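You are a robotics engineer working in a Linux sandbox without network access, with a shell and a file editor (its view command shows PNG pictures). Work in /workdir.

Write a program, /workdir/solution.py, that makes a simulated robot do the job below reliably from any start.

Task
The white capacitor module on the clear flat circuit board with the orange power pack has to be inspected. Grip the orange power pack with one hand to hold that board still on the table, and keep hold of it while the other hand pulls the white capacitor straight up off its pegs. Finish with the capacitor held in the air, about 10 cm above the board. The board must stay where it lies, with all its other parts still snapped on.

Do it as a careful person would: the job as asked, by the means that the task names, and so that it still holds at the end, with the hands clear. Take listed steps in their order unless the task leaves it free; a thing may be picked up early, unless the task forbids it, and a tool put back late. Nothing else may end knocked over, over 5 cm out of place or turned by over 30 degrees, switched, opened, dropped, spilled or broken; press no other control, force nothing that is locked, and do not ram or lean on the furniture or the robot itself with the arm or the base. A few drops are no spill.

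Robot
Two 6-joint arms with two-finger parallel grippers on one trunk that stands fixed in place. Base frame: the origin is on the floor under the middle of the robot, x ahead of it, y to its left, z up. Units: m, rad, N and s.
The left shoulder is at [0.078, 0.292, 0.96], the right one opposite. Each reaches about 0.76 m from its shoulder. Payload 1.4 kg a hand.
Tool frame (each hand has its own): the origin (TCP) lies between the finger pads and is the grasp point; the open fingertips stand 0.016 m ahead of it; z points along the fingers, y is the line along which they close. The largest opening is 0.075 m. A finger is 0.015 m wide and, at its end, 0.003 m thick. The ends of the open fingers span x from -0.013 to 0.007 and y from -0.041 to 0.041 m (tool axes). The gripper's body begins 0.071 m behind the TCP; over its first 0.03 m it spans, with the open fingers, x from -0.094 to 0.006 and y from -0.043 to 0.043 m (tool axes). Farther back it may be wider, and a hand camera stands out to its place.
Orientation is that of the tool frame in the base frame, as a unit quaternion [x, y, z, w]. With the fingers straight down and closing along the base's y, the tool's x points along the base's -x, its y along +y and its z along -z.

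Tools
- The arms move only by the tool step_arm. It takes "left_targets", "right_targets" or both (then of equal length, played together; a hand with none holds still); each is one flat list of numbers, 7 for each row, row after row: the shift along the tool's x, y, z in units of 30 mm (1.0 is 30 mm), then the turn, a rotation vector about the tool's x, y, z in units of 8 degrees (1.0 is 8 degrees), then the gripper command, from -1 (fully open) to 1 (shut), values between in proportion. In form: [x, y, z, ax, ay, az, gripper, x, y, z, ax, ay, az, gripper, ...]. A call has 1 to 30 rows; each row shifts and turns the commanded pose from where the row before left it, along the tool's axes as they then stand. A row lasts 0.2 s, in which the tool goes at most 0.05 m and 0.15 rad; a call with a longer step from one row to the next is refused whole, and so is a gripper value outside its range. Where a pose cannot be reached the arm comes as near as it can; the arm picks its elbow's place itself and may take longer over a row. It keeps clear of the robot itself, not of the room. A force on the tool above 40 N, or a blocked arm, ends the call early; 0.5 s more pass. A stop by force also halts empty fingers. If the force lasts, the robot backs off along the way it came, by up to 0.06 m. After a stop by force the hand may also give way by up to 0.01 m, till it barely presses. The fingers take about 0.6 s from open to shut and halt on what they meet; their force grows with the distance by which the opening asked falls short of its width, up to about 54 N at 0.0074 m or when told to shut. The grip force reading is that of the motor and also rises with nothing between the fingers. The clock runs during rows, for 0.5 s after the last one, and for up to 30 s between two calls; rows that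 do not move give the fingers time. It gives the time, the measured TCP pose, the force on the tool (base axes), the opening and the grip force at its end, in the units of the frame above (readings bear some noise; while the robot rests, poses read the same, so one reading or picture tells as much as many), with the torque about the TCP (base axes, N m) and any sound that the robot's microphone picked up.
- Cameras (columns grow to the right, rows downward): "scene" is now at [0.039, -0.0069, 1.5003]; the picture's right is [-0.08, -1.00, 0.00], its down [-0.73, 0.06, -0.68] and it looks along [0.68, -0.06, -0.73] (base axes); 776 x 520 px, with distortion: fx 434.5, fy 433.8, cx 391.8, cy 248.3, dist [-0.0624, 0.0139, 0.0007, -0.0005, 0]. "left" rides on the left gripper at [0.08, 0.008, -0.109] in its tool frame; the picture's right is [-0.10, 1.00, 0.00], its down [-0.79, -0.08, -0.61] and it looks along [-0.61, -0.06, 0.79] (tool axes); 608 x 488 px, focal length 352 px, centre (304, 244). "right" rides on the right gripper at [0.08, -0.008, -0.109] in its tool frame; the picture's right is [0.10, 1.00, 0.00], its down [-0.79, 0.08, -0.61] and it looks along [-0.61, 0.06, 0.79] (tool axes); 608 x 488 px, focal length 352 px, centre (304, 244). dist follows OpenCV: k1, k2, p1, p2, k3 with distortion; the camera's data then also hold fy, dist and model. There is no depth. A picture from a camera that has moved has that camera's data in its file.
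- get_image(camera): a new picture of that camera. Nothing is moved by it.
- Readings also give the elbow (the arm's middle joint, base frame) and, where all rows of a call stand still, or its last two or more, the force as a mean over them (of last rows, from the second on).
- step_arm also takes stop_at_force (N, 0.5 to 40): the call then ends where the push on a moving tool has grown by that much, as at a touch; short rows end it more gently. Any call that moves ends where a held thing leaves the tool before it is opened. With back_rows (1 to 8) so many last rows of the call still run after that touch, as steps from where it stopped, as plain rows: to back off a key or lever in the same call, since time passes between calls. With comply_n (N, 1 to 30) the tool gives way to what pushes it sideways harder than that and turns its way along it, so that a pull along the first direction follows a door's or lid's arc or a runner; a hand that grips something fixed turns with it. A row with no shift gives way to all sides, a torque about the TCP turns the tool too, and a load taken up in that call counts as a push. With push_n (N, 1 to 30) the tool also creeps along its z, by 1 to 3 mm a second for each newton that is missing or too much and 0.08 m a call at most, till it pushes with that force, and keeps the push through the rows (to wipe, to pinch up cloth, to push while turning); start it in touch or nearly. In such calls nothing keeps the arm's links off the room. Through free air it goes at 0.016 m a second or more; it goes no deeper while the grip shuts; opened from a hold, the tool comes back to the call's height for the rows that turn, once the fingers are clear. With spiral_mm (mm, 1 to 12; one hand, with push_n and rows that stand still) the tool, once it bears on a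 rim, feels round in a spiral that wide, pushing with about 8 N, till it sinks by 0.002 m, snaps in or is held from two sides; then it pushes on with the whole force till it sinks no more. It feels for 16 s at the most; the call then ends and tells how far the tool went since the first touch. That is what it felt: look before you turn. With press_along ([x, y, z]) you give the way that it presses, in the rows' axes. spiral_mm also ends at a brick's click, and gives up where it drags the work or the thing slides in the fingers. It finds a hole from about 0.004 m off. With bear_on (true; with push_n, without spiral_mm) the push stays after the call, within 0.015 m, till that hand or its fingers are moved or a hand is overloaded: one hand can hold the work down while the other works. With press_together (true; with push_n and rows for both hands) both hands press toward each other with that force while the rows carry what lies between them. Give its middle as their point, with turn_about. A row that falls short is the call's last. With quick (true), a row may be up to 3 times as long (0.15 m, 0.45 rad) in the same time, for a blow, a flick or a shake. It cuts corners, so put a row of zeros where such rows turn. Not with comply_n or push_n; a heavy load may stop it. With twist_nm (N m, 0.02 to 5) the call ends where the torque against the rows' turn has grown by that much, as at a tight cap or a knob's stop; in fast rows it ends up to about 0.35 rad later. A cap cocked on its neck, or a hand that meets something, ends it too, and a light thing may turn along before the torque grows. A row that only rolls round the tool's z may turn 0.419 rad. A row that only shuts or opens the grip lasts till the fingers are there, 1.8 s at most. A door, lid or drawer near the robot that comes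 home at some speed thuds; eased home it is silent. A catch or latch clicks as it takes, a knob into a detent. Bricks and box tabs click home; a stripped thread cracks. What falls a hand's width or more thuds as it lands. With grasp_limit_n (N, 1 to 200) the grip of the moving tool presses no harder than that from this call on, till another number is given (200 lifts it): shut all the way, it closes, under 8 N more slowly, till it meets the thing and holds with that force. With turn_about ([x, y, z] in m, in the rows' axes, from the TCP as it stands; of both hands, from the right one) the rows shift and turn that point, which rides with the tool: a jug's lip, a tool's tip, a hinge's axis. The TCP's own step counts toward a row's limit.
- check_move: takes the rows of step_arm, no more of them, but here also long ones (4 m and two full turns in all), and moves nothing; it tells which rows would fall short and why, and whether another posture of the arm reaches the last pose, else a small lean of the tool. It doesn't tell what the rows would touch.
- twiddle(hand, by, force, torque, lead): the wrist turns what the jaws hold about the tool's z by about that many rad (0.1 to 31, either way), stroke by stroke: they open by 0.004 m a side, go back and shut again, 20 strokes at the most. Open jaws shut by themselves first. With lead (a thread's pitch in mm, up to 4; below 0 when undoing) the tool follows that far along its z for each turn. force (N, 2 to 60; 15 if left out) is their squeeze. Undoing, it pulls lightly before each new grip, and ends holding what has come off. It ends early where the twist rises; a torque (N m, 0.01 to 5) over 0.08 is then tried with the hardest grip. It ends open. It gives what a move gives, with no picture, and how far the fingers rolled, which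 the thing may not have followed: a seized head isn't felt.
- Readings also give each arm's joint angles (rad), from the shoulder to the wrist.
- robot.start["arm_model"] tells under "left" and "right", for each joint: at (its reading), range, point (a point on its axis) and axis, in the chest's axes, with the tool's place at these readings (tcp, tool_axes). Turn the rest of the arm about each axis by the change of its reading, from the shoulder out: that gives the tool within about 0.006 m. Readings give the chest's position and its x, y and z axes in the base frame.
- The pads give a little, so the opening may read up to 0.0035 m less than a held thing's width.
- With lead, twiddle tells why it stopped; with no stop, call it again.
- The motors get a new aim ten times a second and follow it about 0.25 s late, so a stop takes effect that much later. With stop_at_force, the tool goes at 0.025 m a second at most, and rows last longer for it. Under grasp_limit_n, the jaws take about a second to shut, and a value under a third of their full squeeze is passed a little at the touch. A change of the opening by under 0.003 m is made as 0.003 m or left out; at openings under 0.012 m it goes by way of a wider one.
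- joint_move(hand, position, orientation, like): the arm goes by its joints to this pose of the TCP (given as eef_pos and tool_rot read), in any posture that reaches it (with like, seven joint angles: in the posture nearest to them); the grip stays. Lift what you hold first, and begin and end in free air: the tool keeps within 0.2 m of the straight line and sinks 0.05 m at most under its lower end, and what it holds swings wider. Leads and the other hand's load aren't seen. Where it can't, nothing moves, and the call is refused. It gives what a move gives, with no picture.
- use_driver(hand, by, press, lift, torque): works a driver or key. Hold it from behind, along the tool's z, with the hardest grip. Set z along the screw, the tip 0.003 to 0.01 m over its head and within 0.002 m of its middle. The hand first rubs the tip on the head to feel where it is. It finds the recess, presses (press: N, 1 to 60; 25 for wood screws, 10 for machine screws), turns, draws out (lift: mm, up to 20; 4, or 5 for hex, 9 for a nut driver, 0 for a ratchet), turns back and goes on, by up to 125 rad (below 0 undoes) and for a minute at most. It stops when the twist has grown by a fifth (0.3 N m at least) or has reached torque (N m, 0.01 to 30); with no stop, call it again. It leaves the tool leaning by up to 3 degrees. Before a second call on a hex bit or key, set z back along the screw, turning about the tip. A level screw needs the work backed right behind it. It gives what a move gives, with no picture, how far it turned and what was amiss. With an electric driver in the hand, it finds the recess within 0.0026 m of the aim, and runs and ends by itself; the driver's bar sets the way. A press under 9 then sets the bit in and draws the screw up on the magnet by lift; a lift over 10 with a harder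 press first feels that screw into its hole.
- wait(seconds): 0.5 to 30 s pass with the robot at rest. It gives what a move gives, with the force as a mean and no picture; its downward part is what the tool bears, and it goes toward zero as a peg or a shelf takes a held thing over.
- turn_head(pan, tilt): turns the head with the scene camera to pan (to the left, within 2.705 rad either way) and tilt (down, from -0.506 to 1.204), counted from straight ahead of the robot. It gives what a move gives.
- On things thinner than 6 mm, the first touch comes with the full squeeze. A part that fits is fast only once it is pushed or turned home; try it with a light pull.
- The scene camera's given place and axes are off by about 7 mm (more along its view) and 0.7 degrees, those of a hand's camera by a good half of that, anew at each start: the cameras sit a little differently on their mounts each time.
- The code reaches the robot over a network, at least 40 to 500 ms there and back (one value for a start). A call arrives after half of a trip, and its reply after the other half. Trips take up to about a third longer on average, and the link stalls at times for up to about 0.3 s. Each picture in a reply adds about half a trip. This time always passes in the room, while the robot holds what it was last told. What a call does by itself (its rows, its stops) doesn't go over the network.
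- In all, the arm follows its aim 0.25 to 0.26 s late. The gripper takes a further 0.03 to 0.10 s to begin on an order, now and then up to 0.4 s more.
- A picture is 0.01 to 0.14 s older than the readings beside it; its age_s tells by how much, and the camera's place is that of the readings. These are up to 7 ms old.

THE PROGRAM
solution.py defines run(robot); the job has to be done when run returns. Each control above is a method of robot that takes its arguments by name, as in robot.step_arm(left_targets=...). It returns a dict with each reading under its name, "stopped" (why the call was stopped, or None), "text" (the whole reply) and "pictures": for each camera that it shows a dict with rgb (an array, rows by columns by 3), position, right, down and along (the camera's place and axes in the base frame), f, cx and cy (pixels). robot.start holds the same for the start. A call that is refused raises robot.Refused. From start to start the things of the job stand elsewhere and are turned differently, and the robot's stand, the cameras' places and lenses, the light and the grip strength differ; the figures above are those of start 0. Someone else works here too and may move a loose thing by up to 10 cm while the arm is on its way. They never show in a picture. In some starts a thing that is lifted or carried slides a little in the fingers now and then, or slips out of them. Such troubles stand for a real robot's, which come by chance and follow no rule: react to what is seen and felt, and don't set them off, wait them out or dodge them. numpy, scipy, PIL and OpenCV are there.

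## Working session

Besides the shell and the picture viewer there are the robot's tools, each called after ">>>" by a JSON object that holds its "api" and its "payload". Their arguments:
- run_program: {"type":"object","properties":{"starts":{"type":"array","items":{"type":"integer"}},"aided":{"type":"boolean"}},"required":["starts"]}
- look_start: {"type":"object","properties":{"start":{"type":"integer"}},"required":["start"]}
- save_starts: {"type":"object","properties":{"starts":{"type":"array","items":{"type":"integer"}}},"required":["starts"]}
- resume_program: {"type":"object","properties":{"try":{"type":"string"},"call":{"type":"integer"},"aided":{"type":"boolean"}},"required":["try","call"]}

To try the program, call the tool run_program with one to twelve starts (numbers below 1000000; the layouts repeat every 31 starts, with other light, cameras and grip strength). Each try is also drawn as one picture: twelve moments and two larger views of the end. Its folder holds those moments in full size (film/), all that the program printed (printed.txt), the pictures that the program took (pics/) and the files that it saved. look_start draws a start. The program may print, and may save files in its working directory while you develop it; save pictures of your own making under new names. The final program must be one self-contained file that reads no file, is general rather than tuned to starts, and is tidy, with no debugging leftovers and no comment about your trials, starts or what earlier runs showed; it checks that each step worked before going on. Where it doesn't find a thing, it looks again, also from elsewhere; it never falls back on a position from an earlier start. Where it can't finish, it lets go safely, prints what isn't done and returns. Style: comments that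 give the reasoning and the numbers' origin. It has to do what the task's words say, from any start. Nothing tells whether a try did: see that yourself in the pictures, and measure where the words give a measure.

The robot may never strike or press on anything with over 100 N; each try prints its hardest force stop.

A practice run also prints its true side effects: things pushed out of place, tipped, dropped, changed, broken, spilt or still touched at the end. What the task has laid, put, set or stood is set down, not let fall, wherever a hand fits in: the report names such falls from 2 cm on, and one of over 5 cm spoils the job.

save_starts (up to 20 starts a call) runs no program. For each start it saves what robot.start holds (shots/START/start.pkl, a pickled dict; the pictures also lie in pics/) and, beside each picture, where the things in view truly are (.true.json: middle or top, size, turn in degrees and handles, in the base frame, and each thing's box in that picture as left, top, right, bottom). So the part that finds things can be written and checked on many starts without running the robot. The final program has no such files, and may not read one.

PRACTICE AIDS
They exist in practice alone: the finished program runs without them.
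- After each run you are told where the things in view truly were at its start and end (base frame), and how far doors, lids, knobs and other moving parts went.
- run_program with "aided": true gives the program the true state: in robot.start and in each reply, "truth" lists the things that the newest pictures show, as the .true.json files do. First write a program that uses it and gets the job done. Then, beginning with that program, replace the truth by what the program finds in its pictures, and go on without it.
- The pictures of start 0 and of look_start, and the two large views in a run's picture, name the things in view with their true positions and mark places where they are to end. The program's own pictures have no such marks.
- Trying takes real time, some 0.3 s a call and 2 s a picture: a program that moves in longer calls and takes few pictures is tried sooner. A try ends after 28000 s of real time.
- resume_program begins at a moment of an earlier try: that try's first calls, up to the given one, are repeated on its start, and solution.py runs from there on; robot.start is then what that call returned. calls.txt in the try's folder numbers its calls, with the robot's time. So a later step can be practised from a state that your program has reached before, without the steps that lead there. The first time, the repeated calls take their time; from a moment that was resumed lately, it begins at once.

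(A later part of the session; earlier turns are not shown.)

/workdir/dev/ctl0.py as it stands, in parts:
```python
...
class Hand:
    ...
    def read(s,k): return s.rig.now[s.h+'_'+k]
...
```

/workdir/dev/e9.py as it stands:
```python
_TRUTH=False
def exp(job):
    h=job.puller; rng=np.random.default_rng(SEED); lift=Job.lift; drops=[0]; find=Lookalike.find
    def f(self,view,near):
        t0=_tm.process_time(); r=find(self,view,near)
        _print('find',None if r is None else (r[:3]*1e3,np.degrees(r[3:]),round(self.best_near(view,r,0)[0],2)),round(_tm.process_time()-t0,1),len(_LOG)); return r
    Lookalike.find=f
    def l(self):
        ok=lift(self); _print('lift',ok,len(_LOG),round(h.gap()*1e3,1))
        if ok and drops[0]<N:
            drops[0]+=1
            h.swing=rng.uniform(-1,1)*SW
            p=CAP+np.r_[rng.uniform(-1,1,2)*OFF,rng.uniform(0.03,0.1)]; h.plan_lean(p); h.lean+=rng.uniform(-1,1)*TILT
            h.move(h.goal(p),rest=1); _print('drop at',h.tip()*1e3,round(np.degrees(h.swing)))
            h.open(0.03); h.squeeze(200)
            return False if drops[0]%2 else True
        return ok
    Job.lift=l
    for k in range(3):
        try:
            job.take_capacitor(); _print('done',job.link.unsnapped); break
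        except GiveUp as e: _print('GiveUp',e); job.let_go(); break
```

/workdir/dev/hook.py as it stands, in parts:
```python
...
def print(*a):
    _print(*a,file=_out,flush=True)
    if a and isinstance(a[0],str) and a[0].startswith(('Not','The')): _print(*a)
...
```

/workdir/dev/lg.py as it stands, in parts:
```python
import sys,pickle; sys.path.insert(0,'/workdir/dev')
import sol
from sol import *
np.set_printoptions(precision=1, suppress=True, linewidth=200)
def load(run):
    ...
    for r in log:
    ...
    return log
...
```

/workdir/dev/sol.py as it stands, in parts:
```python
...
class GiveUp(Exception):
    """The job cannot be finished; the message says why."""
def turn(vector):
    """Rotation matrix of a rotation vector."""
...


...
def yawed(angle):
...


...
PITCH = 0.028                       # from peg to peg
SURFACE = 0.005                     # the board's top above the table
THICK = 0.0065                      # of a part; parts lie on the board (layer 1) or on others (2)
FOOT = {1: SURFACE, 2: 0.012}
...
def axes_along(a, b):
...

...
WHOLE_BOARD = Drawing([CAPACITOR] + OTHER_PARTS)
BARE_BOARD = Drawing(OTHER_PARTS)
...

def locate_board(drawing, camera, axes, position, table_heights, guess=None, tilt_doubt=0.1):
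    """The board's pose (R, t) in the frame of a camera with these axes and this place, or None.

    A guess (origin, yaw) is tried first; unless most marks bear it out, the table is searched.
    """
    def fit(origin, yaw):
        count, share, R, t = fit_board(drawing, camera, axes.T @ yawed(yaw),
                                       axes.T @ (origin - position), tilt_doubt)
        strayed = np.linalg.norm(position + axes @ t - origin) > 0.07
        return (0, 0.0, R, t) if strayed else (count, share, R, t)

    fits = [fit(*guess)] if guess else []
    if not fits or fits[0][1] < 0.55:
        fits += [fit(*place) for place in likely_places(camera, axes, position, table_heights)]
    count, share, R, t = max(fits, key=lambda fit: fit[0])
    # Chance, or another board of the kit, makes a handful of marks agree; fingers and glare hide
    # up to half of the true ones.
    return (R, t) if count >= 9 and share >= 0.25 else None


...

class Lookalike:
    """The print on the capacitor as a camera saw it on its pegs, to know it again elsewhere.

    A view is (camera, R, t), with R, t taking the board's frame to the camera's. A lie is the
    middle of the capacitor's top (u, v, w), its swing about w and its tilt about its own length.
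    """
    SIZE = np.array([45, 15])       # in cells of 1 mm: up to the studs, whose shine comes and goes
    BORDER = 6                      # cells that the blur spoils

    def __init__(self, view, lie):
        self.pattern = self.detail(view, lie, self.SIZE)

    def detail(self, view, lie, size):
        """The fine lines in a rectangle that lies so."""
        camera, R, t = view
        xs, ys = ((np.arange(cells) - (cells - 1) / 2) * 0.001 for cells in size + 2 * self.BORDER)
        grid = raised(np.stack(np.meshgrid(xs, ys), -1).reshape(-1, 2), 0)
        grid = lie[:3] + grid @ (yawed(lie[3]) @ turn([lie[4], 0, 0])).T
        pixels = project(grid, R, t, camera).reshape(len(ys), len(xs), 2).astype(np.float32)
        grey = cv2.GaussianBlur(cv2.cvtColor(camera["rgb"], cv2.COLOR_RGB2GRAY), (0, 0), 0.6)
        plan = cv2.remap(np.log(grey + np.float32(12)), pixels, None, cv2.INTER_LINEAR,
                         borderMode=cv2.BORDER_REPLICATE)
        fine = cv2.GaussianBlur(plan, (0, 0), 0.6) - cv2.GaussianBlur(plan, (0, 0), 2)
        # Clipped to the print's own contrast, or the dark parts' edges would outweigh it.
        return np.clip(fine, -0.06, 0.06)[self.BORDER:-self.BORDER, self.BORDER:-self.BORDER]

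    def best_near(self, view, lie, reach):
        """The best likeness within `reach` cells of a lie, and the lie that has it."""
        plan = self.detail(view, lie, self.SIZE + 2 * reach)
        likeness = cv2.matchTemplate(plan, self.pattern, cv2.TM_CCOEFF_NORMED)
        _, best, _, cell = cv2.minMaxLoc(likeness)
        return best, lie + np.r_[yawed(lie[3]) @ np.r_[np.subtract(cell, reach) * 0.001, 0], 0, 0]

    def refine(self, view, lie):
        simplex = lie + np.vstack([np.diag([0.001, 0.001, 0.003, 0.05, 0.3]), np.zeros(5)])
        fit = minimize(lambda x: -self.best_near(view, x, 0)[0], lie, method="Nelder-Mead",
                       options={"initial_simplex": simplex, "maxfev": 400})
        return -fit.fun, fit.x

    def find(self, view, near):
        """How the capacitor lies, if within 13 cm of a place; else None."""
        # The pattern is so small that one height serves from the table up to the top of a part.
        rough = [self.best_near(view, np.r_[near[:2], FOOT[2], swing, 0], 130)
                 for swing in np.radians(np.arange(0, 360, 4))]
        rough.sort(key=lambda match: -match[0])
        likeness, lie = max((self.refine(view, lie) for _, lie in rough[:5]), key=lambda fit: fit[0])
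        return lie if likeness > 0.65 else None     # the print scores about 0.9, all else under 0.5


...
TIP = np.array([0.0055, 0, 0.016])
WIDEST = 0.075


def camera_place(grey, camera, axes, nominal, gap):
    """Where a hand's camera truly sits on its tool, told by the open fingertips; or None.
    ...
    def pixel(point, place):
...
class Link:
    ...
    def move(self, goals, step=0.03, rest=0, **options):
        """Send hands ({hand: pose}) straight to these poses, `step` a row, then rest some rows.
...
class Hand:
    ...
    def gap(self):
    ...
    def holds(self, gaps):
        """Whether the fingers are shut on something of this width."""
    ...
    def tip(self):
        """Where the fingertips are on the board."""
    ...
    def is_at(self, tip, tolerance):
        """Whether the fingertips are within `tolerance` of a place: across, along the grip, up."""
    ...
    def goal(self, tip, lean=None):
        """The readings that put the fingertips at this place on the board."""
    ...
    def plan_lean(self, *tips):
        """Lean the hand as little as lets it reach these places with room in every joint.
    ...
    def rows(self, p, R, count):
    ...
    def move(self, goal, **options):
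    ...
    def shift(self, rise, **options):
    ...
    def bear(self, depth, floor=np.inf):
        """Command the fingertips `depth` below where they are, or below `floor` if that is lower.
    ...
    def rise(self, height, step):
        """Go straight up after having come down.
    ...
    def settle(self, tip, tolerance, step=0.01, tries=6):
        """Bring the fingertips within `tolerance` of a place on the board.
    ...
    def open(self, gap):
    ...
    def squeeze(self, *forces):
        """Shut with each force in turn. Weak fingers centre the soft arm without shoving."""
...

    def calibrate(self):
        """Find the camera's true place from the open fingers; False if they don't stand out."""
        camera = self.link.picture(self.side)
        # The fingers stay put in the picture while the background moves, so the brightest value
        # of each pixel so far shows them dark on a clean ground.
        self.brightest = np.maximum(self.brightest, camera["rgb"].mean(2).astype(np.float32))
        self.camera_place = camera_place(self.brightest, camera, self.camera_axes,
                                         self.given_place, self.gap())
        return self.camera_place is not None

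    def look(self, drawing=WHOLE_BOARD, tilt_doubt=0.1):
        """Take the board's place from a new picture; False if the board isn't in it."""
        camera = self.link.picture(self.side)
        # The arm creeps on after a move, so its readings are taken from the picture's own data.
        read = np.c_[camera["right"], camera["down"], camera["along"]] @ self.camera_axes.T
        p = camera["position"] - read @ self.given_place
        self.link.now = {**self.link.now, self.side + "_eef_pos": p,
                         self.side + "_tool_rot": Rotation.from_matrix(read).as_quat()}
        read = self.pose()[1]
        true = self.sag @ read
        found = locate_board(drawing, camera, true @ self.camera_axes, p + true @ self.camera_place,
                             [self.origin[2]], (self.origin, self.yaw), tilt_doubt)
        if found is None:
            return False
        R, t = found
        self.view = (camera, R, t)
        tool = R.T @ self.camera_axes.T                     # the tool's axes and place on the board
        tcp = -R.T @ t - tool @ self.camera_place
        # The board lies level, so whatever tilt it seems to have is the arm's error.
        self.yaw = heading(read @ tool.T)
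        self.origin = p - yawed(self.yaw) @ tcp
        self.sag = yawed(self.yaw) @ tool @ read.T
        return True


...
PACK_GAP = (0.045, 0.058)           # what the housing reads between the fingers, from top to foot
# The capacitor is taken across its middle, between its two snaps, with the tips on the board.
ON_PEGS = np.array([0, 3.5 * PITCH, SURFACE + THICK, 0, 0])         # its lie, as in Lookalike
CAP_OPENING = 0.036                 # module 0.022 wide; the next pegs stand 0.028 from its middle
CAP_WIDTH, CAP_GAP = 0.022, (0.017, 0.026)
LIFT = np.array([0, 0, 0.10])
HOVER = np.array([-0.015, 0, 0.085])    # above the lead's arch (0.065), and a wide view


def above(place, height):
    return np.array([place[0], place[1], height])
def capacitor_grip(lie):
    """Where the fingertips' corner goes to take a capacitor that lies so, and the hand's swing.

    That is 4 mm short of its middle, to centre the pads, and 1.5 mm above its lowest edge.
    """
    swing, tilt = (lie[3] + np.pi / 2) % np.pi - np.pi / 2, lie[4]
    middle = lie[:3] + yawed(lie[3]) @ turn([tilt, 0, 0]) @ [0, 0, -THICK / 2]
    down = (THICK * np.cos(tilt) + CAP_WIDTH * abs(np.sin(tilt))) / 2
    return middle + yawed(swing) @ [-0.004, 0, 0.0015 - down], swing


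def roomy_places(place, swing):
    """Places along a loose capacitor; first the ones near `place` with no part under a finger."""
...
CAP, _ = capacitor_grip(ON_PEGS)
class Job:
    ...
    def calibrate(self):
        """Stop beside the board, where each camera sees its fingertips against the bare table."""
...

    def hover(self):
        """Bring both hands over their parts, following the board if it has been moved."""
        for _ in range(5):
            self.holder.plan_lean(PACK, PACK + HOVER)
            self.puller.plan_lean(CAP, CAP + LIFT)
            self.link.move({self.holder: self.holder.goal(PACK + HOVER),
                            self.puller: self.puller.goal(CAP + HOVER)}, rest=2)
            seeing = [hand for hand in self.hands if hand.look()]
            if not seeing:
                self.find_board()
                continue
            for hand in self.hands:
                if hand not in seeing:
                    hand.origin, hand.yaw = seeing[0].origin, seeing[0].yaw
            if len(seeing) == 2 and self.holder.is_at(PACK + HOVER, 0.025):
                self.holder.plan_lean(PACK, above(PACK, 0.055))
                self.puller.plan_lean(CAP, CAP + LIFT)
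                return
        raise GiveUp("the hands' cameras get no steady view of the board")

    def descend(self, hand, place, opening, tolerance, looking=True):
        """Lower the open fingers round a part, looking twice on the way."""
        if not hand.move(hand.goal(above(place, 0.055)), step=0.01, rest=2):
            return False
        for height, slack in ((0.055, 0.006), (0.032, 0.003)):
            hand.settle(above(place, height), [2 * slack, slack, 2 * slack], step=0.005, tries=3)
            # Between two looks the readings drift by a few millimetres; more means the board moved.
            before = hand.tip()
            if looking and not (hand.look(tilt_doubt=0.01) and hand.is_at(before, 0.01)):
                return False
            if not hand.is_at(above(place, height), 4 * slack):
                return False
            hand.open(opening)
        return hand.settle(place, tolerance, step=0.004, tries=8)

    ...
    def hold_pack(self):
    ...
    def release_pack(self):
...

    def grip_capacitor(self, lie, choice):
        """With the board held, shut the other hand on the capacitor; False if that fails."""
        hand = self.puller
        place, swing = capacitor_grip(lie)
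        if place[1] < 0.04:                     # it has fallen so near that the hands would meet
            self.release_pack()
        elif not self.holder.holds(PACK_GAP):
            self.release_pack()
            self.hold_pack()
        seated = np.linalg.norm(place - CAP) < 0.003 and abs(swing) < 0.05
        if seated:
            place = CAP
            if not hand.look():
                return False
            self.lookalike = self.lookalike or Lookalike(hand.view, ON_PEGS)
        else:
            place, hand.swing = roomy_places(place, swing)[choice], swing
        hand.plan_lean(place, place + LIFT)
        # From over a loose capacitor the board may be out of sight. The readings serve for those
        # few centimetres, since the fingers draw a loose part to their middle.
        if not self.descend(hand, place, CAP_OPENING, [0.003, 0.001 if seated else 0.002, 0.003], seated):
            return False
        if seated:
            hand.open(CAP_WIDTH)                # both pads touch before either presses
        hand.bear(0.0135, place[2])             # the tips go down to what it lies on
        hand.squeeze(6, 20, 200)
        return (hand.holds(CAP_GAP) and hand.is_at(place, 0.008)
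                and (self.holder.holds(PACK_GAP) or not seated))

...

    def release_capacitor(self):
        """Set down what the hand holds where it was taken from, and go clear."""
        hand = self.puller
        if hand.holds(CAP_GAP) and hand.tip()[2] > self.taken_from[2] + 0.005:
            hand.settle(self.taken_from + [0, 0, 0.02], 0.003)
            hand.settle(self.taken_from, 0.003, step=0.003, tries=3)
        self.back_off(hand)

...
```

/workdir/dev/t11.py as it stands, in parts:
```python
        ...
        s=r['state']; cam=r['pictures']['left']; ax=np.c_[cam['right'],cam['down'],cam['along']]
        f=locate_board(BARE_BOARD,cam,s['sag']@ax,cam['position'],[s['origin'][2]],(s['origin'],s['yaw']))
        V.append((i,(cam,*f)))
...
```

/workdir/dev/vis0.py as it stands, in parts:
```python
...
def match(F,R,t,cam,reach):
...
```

>>> {"api": "resume_program", "payload": {"try": "031_start76", "call": 23}}

```text
start 76: the program ran to its end; ended at 246 s after 144 calls; force stops 0; side effects: work board is still touched; power pack is still touched; picture: runs/040_start76/film.png
truly, at the start (base frame, m): power pack middle [0.508, -0.116, 0.816], turned 20.0 degrees; capacitor module middle [0.506, 0.092, 0.81], turned 20.0 degrees; lead middle [0.488, -0.135, 0.843]; jack plug middle [0.491, -0.1, 0.835], turned 20.0 degrees; tapped resistor middle [0.509, 0.004, 0.81], turned 20.0 degrees; short link middle [0.524, -0.08, 0.81], turned 20.0 degrees; upper medium link middle [0.552, 0.049, 0.817], turned 20.0 degrees; main switch middle [0.554, -0.129, 0.824], slid to 0.0 (shut 0.0, open 0.006); short link middle [0.556, 0.08, 0.81], turned 20.0 degrees; short link middle [0.523, -0.036, 0.817], turned 20.0 degrees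; lower medium link middle [0.528, -0.049, 0.81], turned 20.0 degrees; slide switch module middle [0.557, -0.128, 0.817], turned 20.0 degrees; short link middle [0.548, 0.018, 0.81], turned 20.0 degrees; circuit board middle [0.54, 0.0, 0.804], turned 20.0 degrees; tapped resistor middle [0.588, 0.032, 0.81], turned 20.0 degrees; short link middle [0.595, -0.069, 0.817], turned 20.0 degrees
truly, at the end (base frame, m): power pack middle [0.511, -0.114, 0.816], turned 20.0 degrees; capacitor module middle [0.508, 0.095, 0.81], turned 20.0 degrees; jack plug middle [0.493, -0.098, 0.835], turned 20.0 degrees; lead middle [0.49, -0.133, 0.843]; short link middle [0.527, -0.078, 0.81], turned 20.0 degrees; short link middle [0.558, 0.082, 0.81], turned 20.0 degrees; slide switch module middle [0.559, -0.126, 0.817], turned 20.0 degrees; upper medium link middle [0.554, 0.051, 0.817], turned 20.0 degrees; lower medium link middle [0.53, -0.047, 0.81], turned 20.0 degrees; short link middle [0.526, -0.034, 0.817], turned 20.0 degrees; short link middle [0.551, 0.02, 0.81], turned 20.0 degrees; tapped resistor middle [0.511, 0.006, 0.81], turned 20.0 degrees; circuit board middle [0.542, 0.002, 0.804], turned 20.0 degrees; short link middle [0.597, -0.067, 0.817], turned 20.0 degrees; tapped resistor middle [0.59, 0.035, 0.81], turned 20.0 degrees; tapped resistor middle [0.593, -0.054, 0.81], turned 20.0 degrees
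truly, parts that move: main switch slides from 0 (shut) to 6 (open) mm: 0 at the start, 0 to 0 on the way, 0 at the end
CYC 0 [-3.  97.6  8.3] touch:0 g22.2 v97.6 w6.9
CYC 1 [-4.3 98.8  8.1] touch:0 g22.6 v96.5 w8.4
CYC 2 [-4.7 97.1  9.6] touch:0 g22.6 v97.0 w9.7
CYC 3 [-3.6 98.6  9.8] touch:0 g22.6 v98.0 w9.1
CYC 4 [-3.3 96.6  8.4] touch:0 g22.6 v96.7 w8.3
CYC 5 [-3.2 97.1  6.8] touch:0 g22.6 v97.0 w6.7
CYC 6 [-3.9 99.5  6.2] touch:0 g22.6 v98.0 w6.6
CYC 7 [-4.1 97.3  8.6] touch:0 g22.6 v97.1 w8.7
CYC 8 [-3.1 98.4  8.4] touch:0 g22.6 v98.4 w7.3
CYC 9 [-4.8 96.8  7.9] touch:0 g22.6 v97.2 w7.8
CYC 10 [-4.9 97.5  6.1] touch:0 g22.6 v97.6 w6.4
CYC 11 [-4.9 99.   6.7] touch:0 g22.6 v97.9 w6.9
CYC 12 [-4.2 97.3  5.4] touch:0 g22.6 v97.8 w5.3
CYC 13 [-4.9 99.   4.6] touch:0 g22.6 v98.2 w4.7
CYC 14 [-5.1 99.4  4.1] touch:1 g22.6 v99.1 w4.7
```

```bash
cd /workdir; cat > dev/e11.py <<'E'
_TRUTH=False
def exp(job):
    h=job.puller; L=job.link; rng=np.random.default_rng(SEED)
    for k in range(N):
        place=np.array([CAP[0],CAP[1]+rng.uniform(-1,1)*0.0004,W*1e-3])
        if k: h.settle(above(place,0.032),[0.006,0.003,0.006],step=0.005,tries=3)
        if k%4==3: h.look(tilt_doubt=0.01)
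        ok=h.settle(place,TOL,step=0.004,tries=8)
        out=[int(ok),h.tip()*1e3]
        def note(n): out.append(f'{n}{L.unsnapped} {h.gap()*1e3:.1f} {h.tip()[1]*1e3:.1f} {h.tip()[2]*1e3:.1f}')
        close(h,note)
        _print(k,*out)
        if L.unsnapped: break
        h.squeeze(6); h.bear(0.003); h.open(0.036); h.rise(0.015,0.005)
        if L.unsnapped: _print('popped on release'); break
E
cat > dev/m6.py <<'E'
W=8.5;TOL=[0.003,0.0008,0.002]
def close(h,note):
    h.open(0.0226); note('t')
    h.bear(0.0135,CAP[2]); note('b')
    h.squeeze(6,20,200); note('s')
E
python3 dev/mkres.py 031_start76 23 <(echo "SEED=1;N=12"; cat dev/m6.py dev/e11.py)
```

```text
(no output)
```

>>> {"api": "resume_program", "payload": {"try": "031_start76", "call": 23}}

```text
start 76: the program ran to its end; ended at 46 s after 6 calls; force stops 0; side effects: work board is still touched; power pack is still touched; picture: runs/041_start76/film.png
truly, at the start (base frame, m): power pack middle [0.508, -0.116, 0.816], turned 20.0 degrees; capacitor module middle [0.506, 0.092, 0.81], turned 20.0 degrees; lead middle [0.488, -0.135, 0.843]; jack plug middle [0.491, -0.1, 0.835], turned 20.0 degrees; tapped resistor middle [0.509, 0.004, 0.81], turned 20.0 degrees; short link middle [0.524, -0.08, 0.81], turned 20.0 degrees; upper medium link middle [0.552, 0.049, 0.817], turned 20.0 degrees; main switch middle [0.554, -0.129, 0.824], slid to 0.0 (shut 0.0, open 0.006); short link middle [0.556, 0.08, 0.81], turned 20.0 degrees; short link middle [0.523, -0.036, 0.817], turned 20.0 degrees; lower medium link middle [0.528, -0.049, 0.81], turned 20.0 degrees; slide switch module middle [0.557, -0.128, 0.817], turned 20.0 degrees; short link middle [0.548, 0.018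, 0.81], turned 20.0 degrees; circuit board middle [0.54, 0.0, 0.804], turned 20.0 degrees; tapped resistor middle [0.588, 0.032, 0.81], turned 20.0 degrees; short link middle [0.595, -0.069, 0.817], turned 20.0 degrees
truly, at the end (base frame, m): power pack middle [0.509, -0.116, 0.816], turned 20.0 degrees; capacitor module middle [0.507, 0.093, 0.81], turned 20.0 degrees; jack plug middle [0.491, -0.099, 0.835], turned 20.0 degrees; lead middle [0.488, -0.135, 0.843]; short link middle [0.525, -0.08, 0.81], turned 20.0 degrees; short link middle [0.556, 0.081, 0.81], turned 20.0 degrees; slide switch module middle [0.557, -0.128, 0.817], turned 20.0 degrees; upper medium link middle [0.552, 0.049, 0.817], turned 20.0 degrees; lower medium link middle [0.528, -0.049, 0.81], turned 20.0 degrees; short link middle [0.524, -0.035, 0.817], turned 20.0 degrees; short link middle [0.549, 0.018, 0.81], turned 20.0 degrees; tapped resistor middle [0.509, 0.004, 0.81], turned 20.0 degrees; circuit board middle [0.54, 0.0, 0.804], turned 20.0 degrees; short link middle [0.595, -0.069, 0.817], turned 20.0 degrees; tapped resistor middle [0.588, 0.033, 0.81], turned 20.0 degrees; tapped resistor middle [0.59, -0.056, 0.81], turned 20.0 degrees
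truly, parts that move: main switch slides from 0 (shut) to 6 (open) mm: 0 at the start, 0 to 0 on the way, 0 at the end
0 1 [-4.  98.   8.1] t0 22.9 98.0 5.7 b0 22.9 97.6 4.1 s1 21.1 97.9 4.2
```

```bash
cd /workdir; cut -c1-170 runs/041_start76/trace.txt; grep -n "L look" runs/031_start76/trace.txt | cut -c1-200; python3 - <<'E'
import pickle,numpy as np
log=pickle.load(open('runs/041_start76/log.pkl','rb'))
for r in log: print(r.get('left_moment'), r.get('left_joint angles'), r.get('right_finger_gap'), r.get('right_eef_pos'))
E
```

```text
1 L tip [-4.  98.   8.1] lag [ 0.8 -2.   7. ] rot [-0.1  0.4 -0.1] F [0.  0.5 1.6] gap 35.9 0.1  t 37.0
2 L tip [-4.3 98.   5.7] lag [ 0.6 -2.1  4.6] rot [0.  0.7 0.1] F [-4.2  2.2  0. ] gap 22.9 0.5  t 38.5
3 L tip [-4.  97.6  4.1] lag [ 1.  -2.4 11.9] rot [0.  0.7 0.1] F [-0.5 -0.7  3.9] gap 22.9 0.4  t 40.2
   !! 4 ['heard: pop']
4 L tip [-3.8 97.8  4.3] lag [ 1.1 -2.1 12.1] rot [-0.1  0.6 -0.2] F [ 3.3 -3.1  5.6] gap 21.8 7.1  t 42.8
5 L tip [-3.9 97.9  4.2] lag [ 1. -2. 12.] rot [-0.1  0.5 -0.1] F [ 2.1 -1.6  4.7] gap 21.5 18.3  t 44.3
6 L tip [-4.  97.9  4.2] lag [ 0.9 -2.1 12. ] rot [ 0.   0.5 -0.2] F [ 0.8 -0.4  4.6] gap 21.1 50.5  t 45.8
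10:   7 L look True [(19, 0.79)] cal [ 70.5   7.  -97.8] tip [-16.6 101.9  87.5] o [535.7 -10.9 804.7] yaw 17.7 sag [1.5 3.2 0. ]
23:   18 L look True [(20, 0.83)] cal [ 70.5   7.  -97.8] tip [-17.5 100.9  87.2] o [536.1 -10.3 804.7] yaw 17.7 sag [1.6 3.1 0. ]
26:   20 L look True [(20, 0.83)] cal [ 70.5   7.  -97.8] tip [-6.7 94.2 60.7] o [537.5  -7.5 804.8] yaw 17.8 sag [1.6 3.4 0. ]
29:   23 L look True [(14, 0.67)] cal [ 70.5   7.  -97.8] tip [-3.4 97.5 33.8] o [536.7  -7.4 804.7] yaw 17.9 sag [1.3 3.8 0. ]
39:   32 L look True [(13, 0.68)] cal [ 70.5   7.  -97.8] tip [-4.7 99.2 24.4] o [536.9  -8.5 805.7] yaw 17.9 sag [1.1 4.1 0. ]
42:   35 L look True [(23, 0.88)] cal [ 70.5   7.  -97.8] tip [ -1.3  98.7 105.2] o [536.   -9.9 806.3] yaw 17.8 sag [1.  3.7 0. ]
43:   36 L look True [(23, 0.88)] cal [ 70.5   7.  -97.8] tip [ -1.5  98.7 105.1] o [536.1  -9.8 806.4] yaw 17.7 sag [1.1 3.6 0. ]
[0.1, 0.0, 0.07] [0.468, 0.78, 0.0, 1.236, 0.827, 1.794, 0.747] 0.0477 [0.4991, -0.1007, 0.8355]
[0.06, 0.03, -0.02] [0.468, 0.81, 0.0, 1.285, 0.754, 1.794, 0.752] 0.0477 [0.4991, -0.1007, 0.8355]
[0.0, -0.05, -0.02] [0.468, 0.817, 0.0, 1.281, 0.757, 1.792, 0.756] 0.0477 [0.4992, -0.1007, 0.8355]
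[0.07, 0.15, 0.02] [0.468, 0.82, 0.0, 1.281, 0.754, 1.792, 0.756] 0.0477 [0.4992, -0.1007, 0.8355]
[0.17, 0.12, 0.07] [0.466, 0.817, 0.0, 1.286, 0.747, 1.791, 0.75] 0.0477 [0.4993, -0.1007, 0.8355]
[0.07, 0.16, 0.01] [0.466, 0.817, 0.0, 1.286, 0.747, 1.792, 0.752] 0.0477 [0.4993, -0.1007, 0.8355]
[0.1, 0.16, 0.03] [0.468, 0.817, 0.0, 1.286, 0.747, 1.792, 0.75] 0.0477 [0.4994, -0.1007, 0.8355]
```

```bash
cd /workdir; sed -i 's/^        if k: h.settle(above/        h.roll=ROLLS[k]\n        if k or ROLLS[k]: h.settle(above(place,0.04),1e-4,step=0.005,tries=2)\n        if k or ROLLS[k]: h.settle(above/' dev/e11.py; cat dev/e11.py; python3 dev/mkres.py 031_start76 23 <(echo "SEED=1;ROLLS=[1.5,1.5,1.5,3,3,0.7,0.7,0,0,-1,-1];N=len(ROLLS)"; cat dev/m6.py dev/e11.py)
```

```text
_TRUTH=False
def exp(job):
    h=job.puller; L=job.link; rng=np.random.default_rng(SEED)
    for k in range(N):
        place=np.array([CAP[0],CAP[1]+rng.uniform(-1,1)*0.0004,W*1e-3])
        h.roll=ROLLS[k]
        if k or ROLLS[k]: h.settle(above(place,0.04),1e-4,step=0.005,tries=2)
        if k or ROLLS[k]: h.settle(above(place,0.032),[0.006,0.003,0.006],step=0.005,tries=3)
        if k%4==3: h.look(tilt_doubt=0.01)
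        ok=h.settle(place,TOL,step=0.004,tries=8)
        out=[int(ok),h.tip()*1e3]
        def note(n): out.append(f'{n}{L.unsnapped} {h.gap()*1e3:.1f} {h.tip()[1]*1e3:.1f} {h.tip()[2]*1e3:.1f}')
        close(h,note)
        _print(k,*out)
        if L.unsnapped: break
        h.squeeze(6); h.bear(0.003); h.open(0.036); h.rise(0.015,0.005)
        if L.unsnapped: _print('popped on release'); break
```

>>> {"api": "resume_program", "payload": {"try": "031_start76", "call": 23}}

```text
start 76: the program ran to its end; ended at 53 s after 11 calls; force stops 0; side effects: work board is still touched; power pack is still touched; picture: runs/042_start76/film.png
truly, at the start (base frame, m): power pack middle [0.508, -0.116, 0.816], turned 20.0 degrees; capacitor module middle [0.506, 0.092, 0.81], turned 20.0 degrees; lead middle [0.488, -0.135, 0.843]; jack plug middle [0.491, -0.1, 0.835], turned 20.0 degrees; tapped resistor middle [0.509, 0.004, 0.81], turned 20.0 degrees; short link middle [0.524, -0.08, 0.81], turned 20.0 degrees; upper medium link middle [0.552, 0.049, 0.817], turned 20.0 degrees; main switch middle [0.554, -0.129, 0.824], slid to 0.0 (shut 0.0, open 0.006); short link middle [0.556, 0.08, 0.81], turned 20.0 degrees; short link middle [0.523, -0.036, 0.817], turned 20.0 degrees; lower medium link middle [0.528, -0.049, 0.81], turned 20.0 degrees; slide switch module middle [0.557, -0.128, 0.817], turned 20.0 degrees; short link middle [0.548, 0.018, 0.81], turned 20.0 degrees; circuit board middle [0.54, 0.0, 0.804], turned 20.0 degrees; tapped resistor middle [0.588, 0.032, 0.81], turned 20.0 degrees; short link middle [0.595, -0.069, 0.817], turned 20.0 degrees
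truly, at the end (base frame, m): power pack middle [0.509, -0.116, 0.816], turned 20.0 degrees; capacitor module middle [0.507, 0.093, 0.81], turned 20.0 degrees; jack plug middle [0.491, -0.099, 0.835], turned 20.0 degrees; lead middle [0.488, -0.135, 0.843]; short link middle [0.525, -0.08, 0.81], turned 20.0 degrees; short link middle [0.556, 0.081, 0.81], turned 20.0 degrees; upper medium link middle [0.552, 0.049, 0.817], turned 20.0 degrees; slide switch module middle [0.557, -0.128, 0.817], turned 20.0 degrees; lower medium link middle [0.528, -0.049, 0.81], turned 20.0 degrees; short link middle [0.524, -0.035, 0.817], turned 20.0 degrees; short link middle [0.549, 0.018, 0.81], turned 20.0 degrees; tapped resistor middle [0.509, 0.004, 0.81], turned 20.0 degrees; circuit board middle [0.54, 0.0, 0.804], turned 20.0 degrees; tapped resistor middle [0.588, 0.033, 0.81], turned 20.0 degrees; short link middle [0.595, -0.069, 0.817], turned 20.0 degrees; tapped resistor middle [0.591, -0.056, 0.81], turned 20.0 degrees
truly, parts that move: main switch slides from 0 (shut) to 6 (open) mm: 0 at the start, 0 to 0 on the way, 0 at the end
0 1 [-3.7 97.9  8.9] t0 22.9 96.7 8.0 b0 22.9 96.6 5.4 s1 21.1 97.1 5.3
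```

```bash
cd /workdir; grep -A1 '!!' runs/042_start76/trace.txt | cut -c1-170; python3 dev/mkres.py 031_start76 23 <(echo "SEED=1;ROLLS=[-1.5,-1.5,-1.5,-3,-3,-0.7,-0.7,0,0,1,1];N=len(ROLLS)"; cat dev/m6.py dev/e11.py)
```

```text
   !! 9 ['heard: pop']
9 L tip [-1.9 96.7  5.3] lag [ 2.2 -1.  12.3] rot [-0.3 -0.4 -0. ] F [ 2.6 -1.7  5.4] gap 22.2 4.7  t 50.0
```

>>> {"api": "resume_program", "payload": {"try": "031_start76", "call": 23}}

```text
start 76: the program ran to its end; ended at 52 s after 10 calls; force stops 0; side effects: work board is still touched; power pack is still touched; picture: runs/043_start76/film.png
truly, at the start (base frame, m): power pack middle [0.508, -0.116, 0.816], turned 20.0 degrees; capacitor module middle [0.506, 0.092, 0.81], turned 20.0 degrees; lead middle [0.488, -0.135, 0.843]; jack plug middle [0.491, -0.1, 0.835], turned 20.0 degrees; tapped resistor middle [0.509, 0.004, 0.81], turned 20.0 degrees; short link middle [0.524, -0.08, 0.81], turned 20.0 degrees; upper medium link middle [0.552, 0.049, 0.817], turned 20.0 degrees; main switch middle [0.554, -0.129, 0.824], slid to 0.0 (shut 0.0, open 0.006); short link middle [0.556, 0.08, 0.81], turned 20.0 degrees; short link middle [0.523, -0.036, 0.817], turned 20.0 degrees; lower medium link middle [0.528, -0.049, 0.81], turned 20.0 degrees; slide switch module middle [0.557, -0.128, 0.817], turned 20.0 degrees; short link middle [0.548, 0.018, 0.81], turned 20.0 degrees; circuit board middle [0.54, 0.0, 0.804], turned 20.0 degrees; tapped resistor middle [0.588, 0.032, 0.81], turned 20.0 degrees; short link middle [0.595, -0.069, 0.817], turned 20.0 degrees
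truly, at the end (base frame, m): power pack middle [0.509, -0.116, 0.816], turned 20.0 degrees; capacitor module middle [0.507, 0.092, 0.81], turned 20.0 degrees; jack plug middle [0.491, -0.099, 0.835], turned 20.0 degrees; lead middle [0.488, -0.135, 0.843]; short link middle [0.525, -0.08, 0.81], turned 20.0 degrees; short link middle [0.556, 0.081, 0.81], turned 20.0 degrees; upper medium link middle [0.552, 0.05, 0.817], turned 20.0 degrees; slide switch module middle [0.557, -0.127, 0.817], turned 20.0 degrees; lower medium link middle [0.528, -0.049, 0.81], turned 20.0 degrees; short link middle [0.523, -0.035, 0.817], turned 20.0 degrees; short link middle [0.549, 0.018, 0.81], turned 20.0 degrees; tapped resistor middle [0.509, 0.004, 0.81], turned 20.0 degrees; circuit board middle [0.54, 0.001, 0.804], turned 20.0 degrees; tapped resistor middle [0.588, 0.033, 0.81], turned 20.0 degrees; short link middle [0.595, -0.069, 0.817], turned 20.0 degrees; tapped resistor middle [0.59, -0.056, 0.81], turned 20.0 degrees
truly, parts that move: main switch slides from 0 (shut) to 6 (open) mm: 0 at the start, 0 to 0 on the way, 0 at the end
0 1 [-4.5 97.5  7. ] t1 22.9 96.8 7.0 b1 22.9 96.7 4.6 s1 21.1 95.4 4.6
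```

```bash
cd /workdir/dev; cp sol.py sol_v2.py; python3 - <<'E'
s=open('sol.py').read()
def rep(a,b):
    global s
    assert s.count(a)==1,(s.count(a),a)
    s=s.replace(a,b)
rep('''class Lookalike:
    """The print on the capacitor as a camera saw it on its pegs, to know it again elsewhere.

    A view is (camera, R, t), with R, t taking the board's frame to the camera's. A lie is the
    middle of the capacitor's top (u, v, w), its swing about w and its tilt about its own length.
    """
''','''def lie_axes(lie):
    """The axes of a capacitor that lies so.

    A lie is the middle of its top (u, v, w), its swing about w, and its tilts about its own length
    and its own width.
    """
    return yawed(lie[3]) @ turn([lie[4], lie[5], 0])


class Lookalike:
    """The print on the capacitor as a camera saw it on its pegs, to know it again elsewhere.

    A view is (camera, R, t), with R, t taking the board's frame to the camera's.
    """
''')
rep("grid @ (yawed(lie[3]) @ turn([lie[4], 0, 0])).T","grid @ lie_axes(lie).T")
rep('''        return best, lie + np.r_[yawed(lie[3]) @ np.r_[np.subtract(cell, reach) * 0.001, 0], 0, 0]
''','''        shift = lie_axes(lie) @ np.r_[np.subtract(cell, reach) * 0.001, 0]
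        return best, lie + np.r_[shift, 0, 0, 0]
''')
rep('''        simplex = lie + np.vstack([np.diag([0.001, 0.001, 0.003, 0.05, 0.3]), np.zeros(5)])
        fit = minimize(lambda x: -self.best_near(view, x, 0)[0], lie, method="Nelder-Mead",
                       options={"initial_simplex": simplex, "maxfev": 400})
        return -fit.fun, fit.x
''','''        def unlikeness(x):
            # One picture hardly tells a lower place from a tilt, so the usual height is preferred.
            return 0.01 * ((x[2] - FOOT[2]) / 0.005) ** 2 - self.best_near(view, x, 0)[0]

        simplex = lie + np.vstack([np.diag([0.001, 0.001, 0.003, 0.05, 0.3, 0.2]), np.zeros(6)])
        fit = minimize(unlikeness, lie, method="Nelder-Mead",
                       options={"initial_simplex": simplex, "maxfev": 600})
        return -fit.fun, fit.x
''')
rep('''        rough = [self.best_near(view, np.r_[near[:2], FOOT[2], swing, 0], 130)
                 for swing in np.radians(np.arange(0, 360, 4))]
        rough.sort(key=lambda match: -match[0])
        likeness, lie = max((self.refine(view, lie) for _, lie in rough[:5]), key=lambda fit: fit[0])
''','''        rough = [self.best_near(view, np.r_[near[:2], FOOT[2], swing, 0, 0], 130)
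                 for swing in np.radians(np.arange(0, 360, 4))]
        rough.sort(key=lambda match: -match[0])
        fine = [self.refine(view, lie) for _, lie in rough[:8]]
        likeness, lie = max(fine, key=lambda match: match[0])
''')
rep("ON_PEGS = np.array([0, 3.5 * PITCH, SURFACE + THICK, 0, 0])         # its lie, as in Lookalike",
    "ON_PEGS = np.array([0, 3.5 * PITCH, SURFACE + THICK, 0, 0, 0])      # as in lie_axes")
rep("    middle = lie[:3] + yawed(lie[3]) @ turn([tilt, 0, 0]) @ [0, 0, -THICK / 2]\n",
    "    middle = lie[:3] + lie_axes(lie) @ [0, 0, -THICK / 2]\n")
open('sol.py','w').write(s)
E
for r in 034_start76 035_start76 036_start76 037_start76; do python3 t11.py $r 2>&1 | head -1; done
cat > t14.py <<'E'
from lg import *
import time,glob
for f in sorted(glob.glob('/tmp/V_03[4-8]*.pkl')):
    V=dict(pickle.load(open(f,'rb')))
    k0=min(V); lk=Lookalike(V[k0],ON_PEGS); print(f)
    log=pickle.load(open('/workdir/runs/'+f[7:-4]+'/log.pkl','rb'))
    for i,view in V.items():
        gap=[r['left_finger_gap'] for r in log[:i+1] if 'left_finger_gap' in r][-1]
        if gap<0.07: continue
        t0=time.time()
        rough=[lk.best_near(view,np.r_[CAP[:2],FOOT[2],s,0,0],130) for s in np.radians(np.arange(0,360,4))]
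        rough.sort(key=lambda m:-m[0])
        fine=sorted([lk.refine(view,l) for _,l in rough[:8]],key=lambda m:-m[0])
        s,l=fine[0]; other=[x for x,m in fine if np.linalg.norm(m[:2]-l[:2])>0.012]
        print('  ',i,round(s,2),l[:3]*1e3,np.degrees(l[3:]),'next',np.round(other[:1],2),round(time.time()-t0,1))
E
python3 t14.py
```

```text
[1, 3, 6, 15, 18, 19, 28, 30, 32, 34, 36]
[1, 3, 6, 15, 18, 20, 29, 31, 33, 35, 37]
[1, 3, 6, 15, 19, 20, 29, 46, 58, 72, 84, 96, 100, 101, 110, 122]
[1, 3, 6, 15, 18, 19, 28, 40, 43, 44, 58, 61, 82, 85, 86, 95, 109, 112, 114]
/tmp/V_034_start76.pkl
   1 1.0 [-0.1 98.  11.7] [360.   -0.    0.1] next [0.4] 1.8
   3 0.95 [-0.1 98.  11.5] [0.4 0.7 0.2] next [0.4] 1.8
   28 0.9 [17.6 86.1 10.4] [43.8 -0.5 -0.2] next [0.5] 1.7
   30 0.87 [17.2 86.5 11. ] [43.8 -3.  -0.3] next [0.4] 1.7
   32 0.78 [17.5 86.3 10.4] [44.8  1.9 -1. ] next [0.4] 1.7
   34 0.87 [17.2 86.7 10.9] [43.7 -3.6  0.3] next [0.5] 1.6
   36 0.87 [17.1 87.1 11.1] [44.4 -0.5 -0.4] next [0.4] 1.7
/tmp/V_035_start76.pkl
   1 1.0 [ 0.  98.  11.5] [360.  -0.  -0.] next [0.4] 1.5
   3 0.97 [-0.7 98.  12.2] [360.1   0.5   0.4] next [0.4] 1.4
   29 0.89 [17.6 87.8 11.3] [  5.1 -36.5  -2. ] next [0.5] 1.4
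   31 0.89 [17.9 87.6 11.2] [  5.  -35.   -1.9] next [0.5] 1.5
   33 0.88 [17.7 86.6 11. ] [  5.2 -35.3  -2.5] next [0.5] 1.3
   35 0.86 [15.2 87.9 14.7] [  5.  -36.5  -1.4] next [0.5] 1.4
   37 0.88 [16.9 87.5 11.2] [  5.3 -33.9  -2.5] next [0.5] 1.6
/tmp/V_036_start76.pkl
   1 1.0 [ 0.  98.  11.5] [360.  -0.  -0.] next [0.4] 1.6
   3 0.95 [ 0.  97.9 11.3] [ 0.1  0.5 -0.2] next [0.5] 1.5
   29 0.94 [12.7 87.6 10.9] [360.6   8.2   0.1] next [0.5] 1.6
   46 0.93 [12.3 87.9 11.6] [-0.1  8.3  1.3] next [0.5] 1.5
   72 0.93 [13.  87.8 11.2] [-0.   9.6  0.7] next [0.5] 1.5
   84 0.94 [12.7 87.8 11.6] [359.8   7.3   1.4] next [0.5] 1.5
   110 0.93 [21.6 90.4 11.3] [-1.3  1.3  0.2] next [0.4] 1.4
   122 0.94 [21.4 90.5 11.4] [-1.1  1.9  0.4] next [0.4] 1.3
/tmp/V_037_start76.pkl
   1 1.0 [ 0.  98.  11.5] [360.  -0.  -0.] next [0.4] 1.3
   3 0.95 [-0.6 98.  12.1] [0.2 0.8 0.1] next [0.4] 1.3
   28 0.95 [-4.9 97.4 10.6] [347.6   0.2  -0. ] next [0.5] 1.3
   58 0.96 [-4.6 93.8 10.8] [1.3 1.  0.3] next [0.5] 1.3
   61 0.97 [-5.1 93.8 11.5] [1.5 0.7 0.4] next [0.4] 1.5
   95 0.95 [ 4.6 94.1 11.6] [358.5   0.8   0.4] next [0.5] 1.4
/tmp/V_038_start82.pkl
   1 1.0 [ 0.1 98.  11.4] [360.  -0.  -0.] next [0.5] 1.5
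   3 0.96 [-0.1 98.1 11.9] [0. 0. 0.] next [0.5] 1.4
   27 0.95 [ -7.3 132.3  10.6] [38.2 -6.9  5.9] next [0.5] 1.6
   29 0.93 [ -7.  132.4  10.5] [38.4 -6.5  5.6] next [0.5] 1.5
   31 0.9 [ -7.6 132.7  11.2] [38.2 -8.6  6. ] next [0.5] 1.4
   43 0.89 [ 40.  215.2  11. ] [42.7  0.5  0.6] next [0.5] 1.5
   77 0.92 [-19.4 107.   12.1] [351.5  -4.9  -1. ] next [0.5] 1.5
   80 0.94 [-19.  107.   11.5] [351.4  -4.7  -1.3] next [0.5] 1.5
   112 0.61 [-37.5 120.3  11.4] [ 19.4 -10.6  -1.5] next [0.5] 1.3
   114 0.62 [-37.2 120.2  11.1] [20.3 -7.  -2.2] next [0.5] 1.3
   116 0.91 [-37.  119.8  10.3] [21.2 -8.5 -2.9] next [0.5] 1.2
```

```bash
cd /workdir/dev; python3 - <<'E'
s=open('sol.py').read()
def rep(a,b):
    global s
    assert s.count(a)==1,(s.count(a),a)
    s=s.replace(a,b)
def between(a,b,new):
    global s
    i=s.index(a); j=s.index(b,i)
    s=s[:i]+new+s[j:]
between('    def calibrate(self):\n        """Stop beside','    def hover(self)','''    def calibrate(self):
        """Stop beside the board, where each camera sees its fingertips against the bare table."""
        waiting = self.hands
        for offset in ([0, 0, 0], [0.02, 0.04, 0.02], [0, -0.04, 0.04], [0.02, 0.08, 0],
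                       [0, -0.08, 0.06]):
            goals = {}
            for hand in waiting:
                outwards = np.sign(ASIDE[hand.side][1])
                place = ASIDE[hand.side] + np.multiply(offset, [1, outwards, 1])
                hand.plan_lean(place)
                goals[hand] = hand.goal(place)
            self.link.move(goals)
            waiting = [hand for hand in waiting if not hand.calibrate()]
            if not waiting:
                return
        raise GiveUp("a hand's camera does not show its fingertips")

''')
rep('''HOVER = np.array([-0.015, 0, 0.085])    # above the lead's arch (0.065), and a wide view
''','''HOVER = np.array([-0.015, 0, 0.085])    # above the lead's arch (0.065), and a wide view
# Off the board's two ends, which are 0.14 from its middle, and well above all things on the table.
ASIDE = {"right": np.array([-0.12, -0.21, 0.12]), "left": np.array([-0.04, 0.21, 0.12])}
''')
between('    def grip_capacitor(self','    def release_capacitor(self','''    def reach_seated(self):
        """With the board held, bring the other hand's pads against the capacitor on its pegs."""
        hand = self.puller
        if not self.holder.holds(PACK_GAP):
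            self.release_pack()
            self.hold_pack()
        if not hand.look():
            return False
        self.lookalike = self.lookalike or Lookalike(hand.view, ON_PEGS)
        hand.plan_lean(CAP, CAP + LIFT)
        if not self.descend(hand, CAP, CAP_OPENING, [0.003, 0.001, 0.003]):
            return False
        hand.open(CAP_WIDTH)                    # both pads touch before either presses
        return True

    def reach_loose(self, place, swing):
        """Bring the open fingers round a capacitor that has fallen."""
        hand, holder = self.puller, self.holder
        if place[1] < 0.04:                     # so near the pack that the hands would meet
            self.release_pack()
            holder.plan_lean(ASIDE[holder.side])
            holder.move(holder.goal(ASIDE[holder.side]))
        hand.swing = swing
        hand.plan_lean(place, place + LIFT)
        # Its height is known to 4 mm only, so the fingers stop that much short. The board may be
        # out of sight here; the readings serve, since the fingers draw a loose part to their middle.
        return self.descend(hand, place + [0, 0, 0.004], CAP_OPENING, [0.003, 0.002, 0.003],
                            looking=False)

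    def grip_capacitor(self, lie, choice):
        """Shut the free hand on the capacitor; False if that fails."""
        hand = self.puller
        place, swing = capacitor_grip(lie)
        seated = np.linalg.norm(place - CAP) < 0.003 and abs(swing) < 0.05
        place = CAP if seated else roomy_places(place, swing)[choice]
        if not (self.reach_seated() if seated else self.reach_loose(place, swing)):
            return False
        hand.bear(0.0135, place[2])             # the tips go down to what it lies on, with 2 N
        hand.squeeze(6, 20, 200)                # in the end the full grip: the part is thin
        return (hand.holds(CAP_GAP) and hand.is_at(place, 0.008)
                and (self.holder.holds(PACK_GAP) or not seated))

    def find_capacitor(self):
        """Look for the capacitor from several sides. The camera sees ahead of the fingers."""
        hand = self.puller
        hand.swing = 0.0
        hand.open(WIDEST)
        for offset in ([-0.03, 0, 0], [-0.02, 0.06, 0.03], [-0.08, 0, 0], [-0.04, -0.03, 0.05],
                       [0.03, 0.02, 0.02]):
            place = CAP + HOVER + offset
            hand.plan_lean(place)
            hand.move(hand.goal(place), step=0.02, rest=2)
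            lie = self.lookalike.find(hand.view, CAP + offset) if hand.look(BARE_BOARD) else None
            if lie is not None:
                return lie
        raise GiveUp("the capacitor slipped out of the fingers and is nowhere to be seen")

    def lift(self):
        """Pull the capacitor straight up to its height; False if it doesn't come along."""
        hand = self.puller
        self.taken_from = hand.tip()
        hand.rise(0.02, step=0.003)
        # The tips are now 20 mm above the board, unless the board has come up with them.
        if hand.holds(CAP_GAP) and hand.look(BARE_BOARD, LATER_TILT):
            if hand.tip()[2] < self.taken_from[2] + 0.008:
                return False
        height = SURFACE + LIFT[2]
        for place in (self.taken_from, CAP):    # if picked up elsewhere, it goes back over its pegs
            if not hand.holds(CAP_GAP):
                return False
            hand.settle(above(place, height), [0.006, 0.006, 0.004])
            hand.look(BARE_BOARD, LATER_TILT)
            if hand.swing:
                hand.swing = 0.0
                hand.plan_lean(CAP + LIFT)
        return hand.holds(CAP_GAP) and hand.is_at(above(CAP, height), [0.03, 0.03, 0.012])

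''')
rep("hand.look(tilt_doubt=0.01) and","hand.look(tilt_doubt=LATER_TILT) and")
rep("    def look(self, drawing=WHOLE_BOARD, tilt_doubt=0.1):","    def look(self, drawing=WHOLE_BOARD, tilt_doubt=FIRST_TILT):")
rep("WIDEST = 0.075\n","""WIDEST = 0.075
# How far the tool's tilt is in doubt (rad): as read, and shortly after a look has corrected it.
FIRST_TILT, LATER_TILT = 0.1, 0.01
""")
rep("def locate_board(drawing, camera, axes, position, table_heights, guess=None, tilt_doubt=0.1):",
    "def locate_board(drawing, camera, axes, position, table_heights, tilt_doubt, guess=None):")
rep("[self.origin[2]], (self.origin, self.yaw), tilt_doubt)","[self.origin[2]], tilt_doubt, (self.origin, self.yaw))")
open('sol.py','w').write(s)
E
sed -i "s/\[s\['origin'\]\[2\]\],(s\['origin'\],s\['yaw'\]))/[s['origin'][2]],0.1,(s['origin'],s['yaw']))/" t11.py
awk 'length>100{print FILENAME": "FNR": "length": "$0}' sol.py; python3 -m pyflakes sol.py 2>&1 | head
```

```text
sol.py: 86: 101:     end = np.array([[half - cut, -half], [half, cut - half], [half, half - cut], [half - cut, half]])
sol.py: 183: 102:     return dict(camera, rgb=cv2.undistort(camera["rgb"], lens, np.array(camera["dist"]), None, ideal))
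sol.py: 187: 101:     """Two colour ratios and the brightness, as logarithms: light and colour cast only shift them."""
sol.py: 250: 105:     agreeing = int((off < np.maximum(1.2, 0.0006 * camera["f"] / depths)).sum())    # 0.6 mm: the drawing
sol.py: 526: 102:         rows = {hand.side + "_targets": hand.rows(*goal, count) + [0, 0, 0, 0, 0, 0, hand.grip] * rest
sol.py: 766: 101:             # Any table that the arms can work on; the fit then tells its height by the board's size.
sol.py: 886: 101:         # out of sight here; the readings serve, since the fingers draw a loose part to their middle.
python3.13: No module named pyflakes
```

```bash
cd /workdir/dev; python3 - <<'E'
s=open('sol.py').read()
def rep(a,b):
    global s
    assert s.count(a)==1,(s.count(a),a)
    s=s.replace(a,b)
rep('''    end = np.array([[half - cut, -half], [half, cut - half], [half, half - cut], [half - cut, half]])
    end = end @ axes_along(a, b)
''','''    flat = half - cut
    end = np.array([[flat, -half], [half, -flat], [half, flat], [flat, half]]) @ axes_along(a, b)
''')
rep('''    return dict(camera, rgb=cv2.undistort(camera["rgb"], lens, np.array(camera["dist"]), None, ideal))
''','''    rgb = cv2.undistort(camera["rgb"], lens, np.array(camera["dist"]), None, ideal)
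    return dict(camera, rgb=rgb)
''')
rep('"""Two colour ratios and the brightness, as logarithms: light and colour cast only shift them."""',
    '"""Two colour ratios and the brightness, as logarithms, which light and cast only shift."""')
rep('''    agreeing = int((off < np.maximum(1.2, 0.0006 * camera["f"] / depths)).sum())    # 0.6 mm: the drawing
''','''    # The drawing is good to 0.6 mm, and a match to about a pixel.
    agreeing = int((off < np.maximum(1.2, 0.0006 * camera["f"] / depths)).sum())
''')
rep('''        rows = {hand.side + "_targets": hand.rows(*goal, count) + [0, 0, 0, 0, 0, 0, hand.grip] * rest
                for hand, goal in goals.items()}
''','''        rows = {hand.side + "_targets": hand.rows(*goal, count) + ([0] * 6 + [hand.grip]) * rest
                for hand, goal in goals.items()}
''')
rep("# Any table that the arms can work on; the fit then tells its height by the board's size.",
    "# Any table that the arms can work on; the fit tells its height by the board's size.")
rep('''        # Its height is known to 4 mm only, so the fingers stop that much short. The board may be
        # out of sight here; the readings serve, since the fingers draw a loose part to their middle.
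''','''        # Its height is known to 4 mm only, so the fingers stop that much short. The board may be
        # out of sight here; the readings serve, as the fingers draw a loose part to their middle.
''')
rep('''            if hand.tip()[2] < self.taken_from[2] + 0.008:
                return False
''','''            if hand.tip()[2] < self.taken_from[2] + 0.008:
                hand.shift(-0.04, step=0.003)   # down again by that, and by twice the lag
                return False
''')
open('sol.py','w').write(s)
E
awk 'length>100{print FILENAME": "FNR": "length": "$0}' sol.py; cd ..; sed -i 's/        ok=lift(self); _print/        ok=lift(self); _print/' dev/e9.py; python3 dev/mkres.py 031_start82 20 <(echo "SEED=5;N=3;SW=1.2;OFF=0.05;TILT=0"; cat dev/e9.py)
```

```text
(no output)
```

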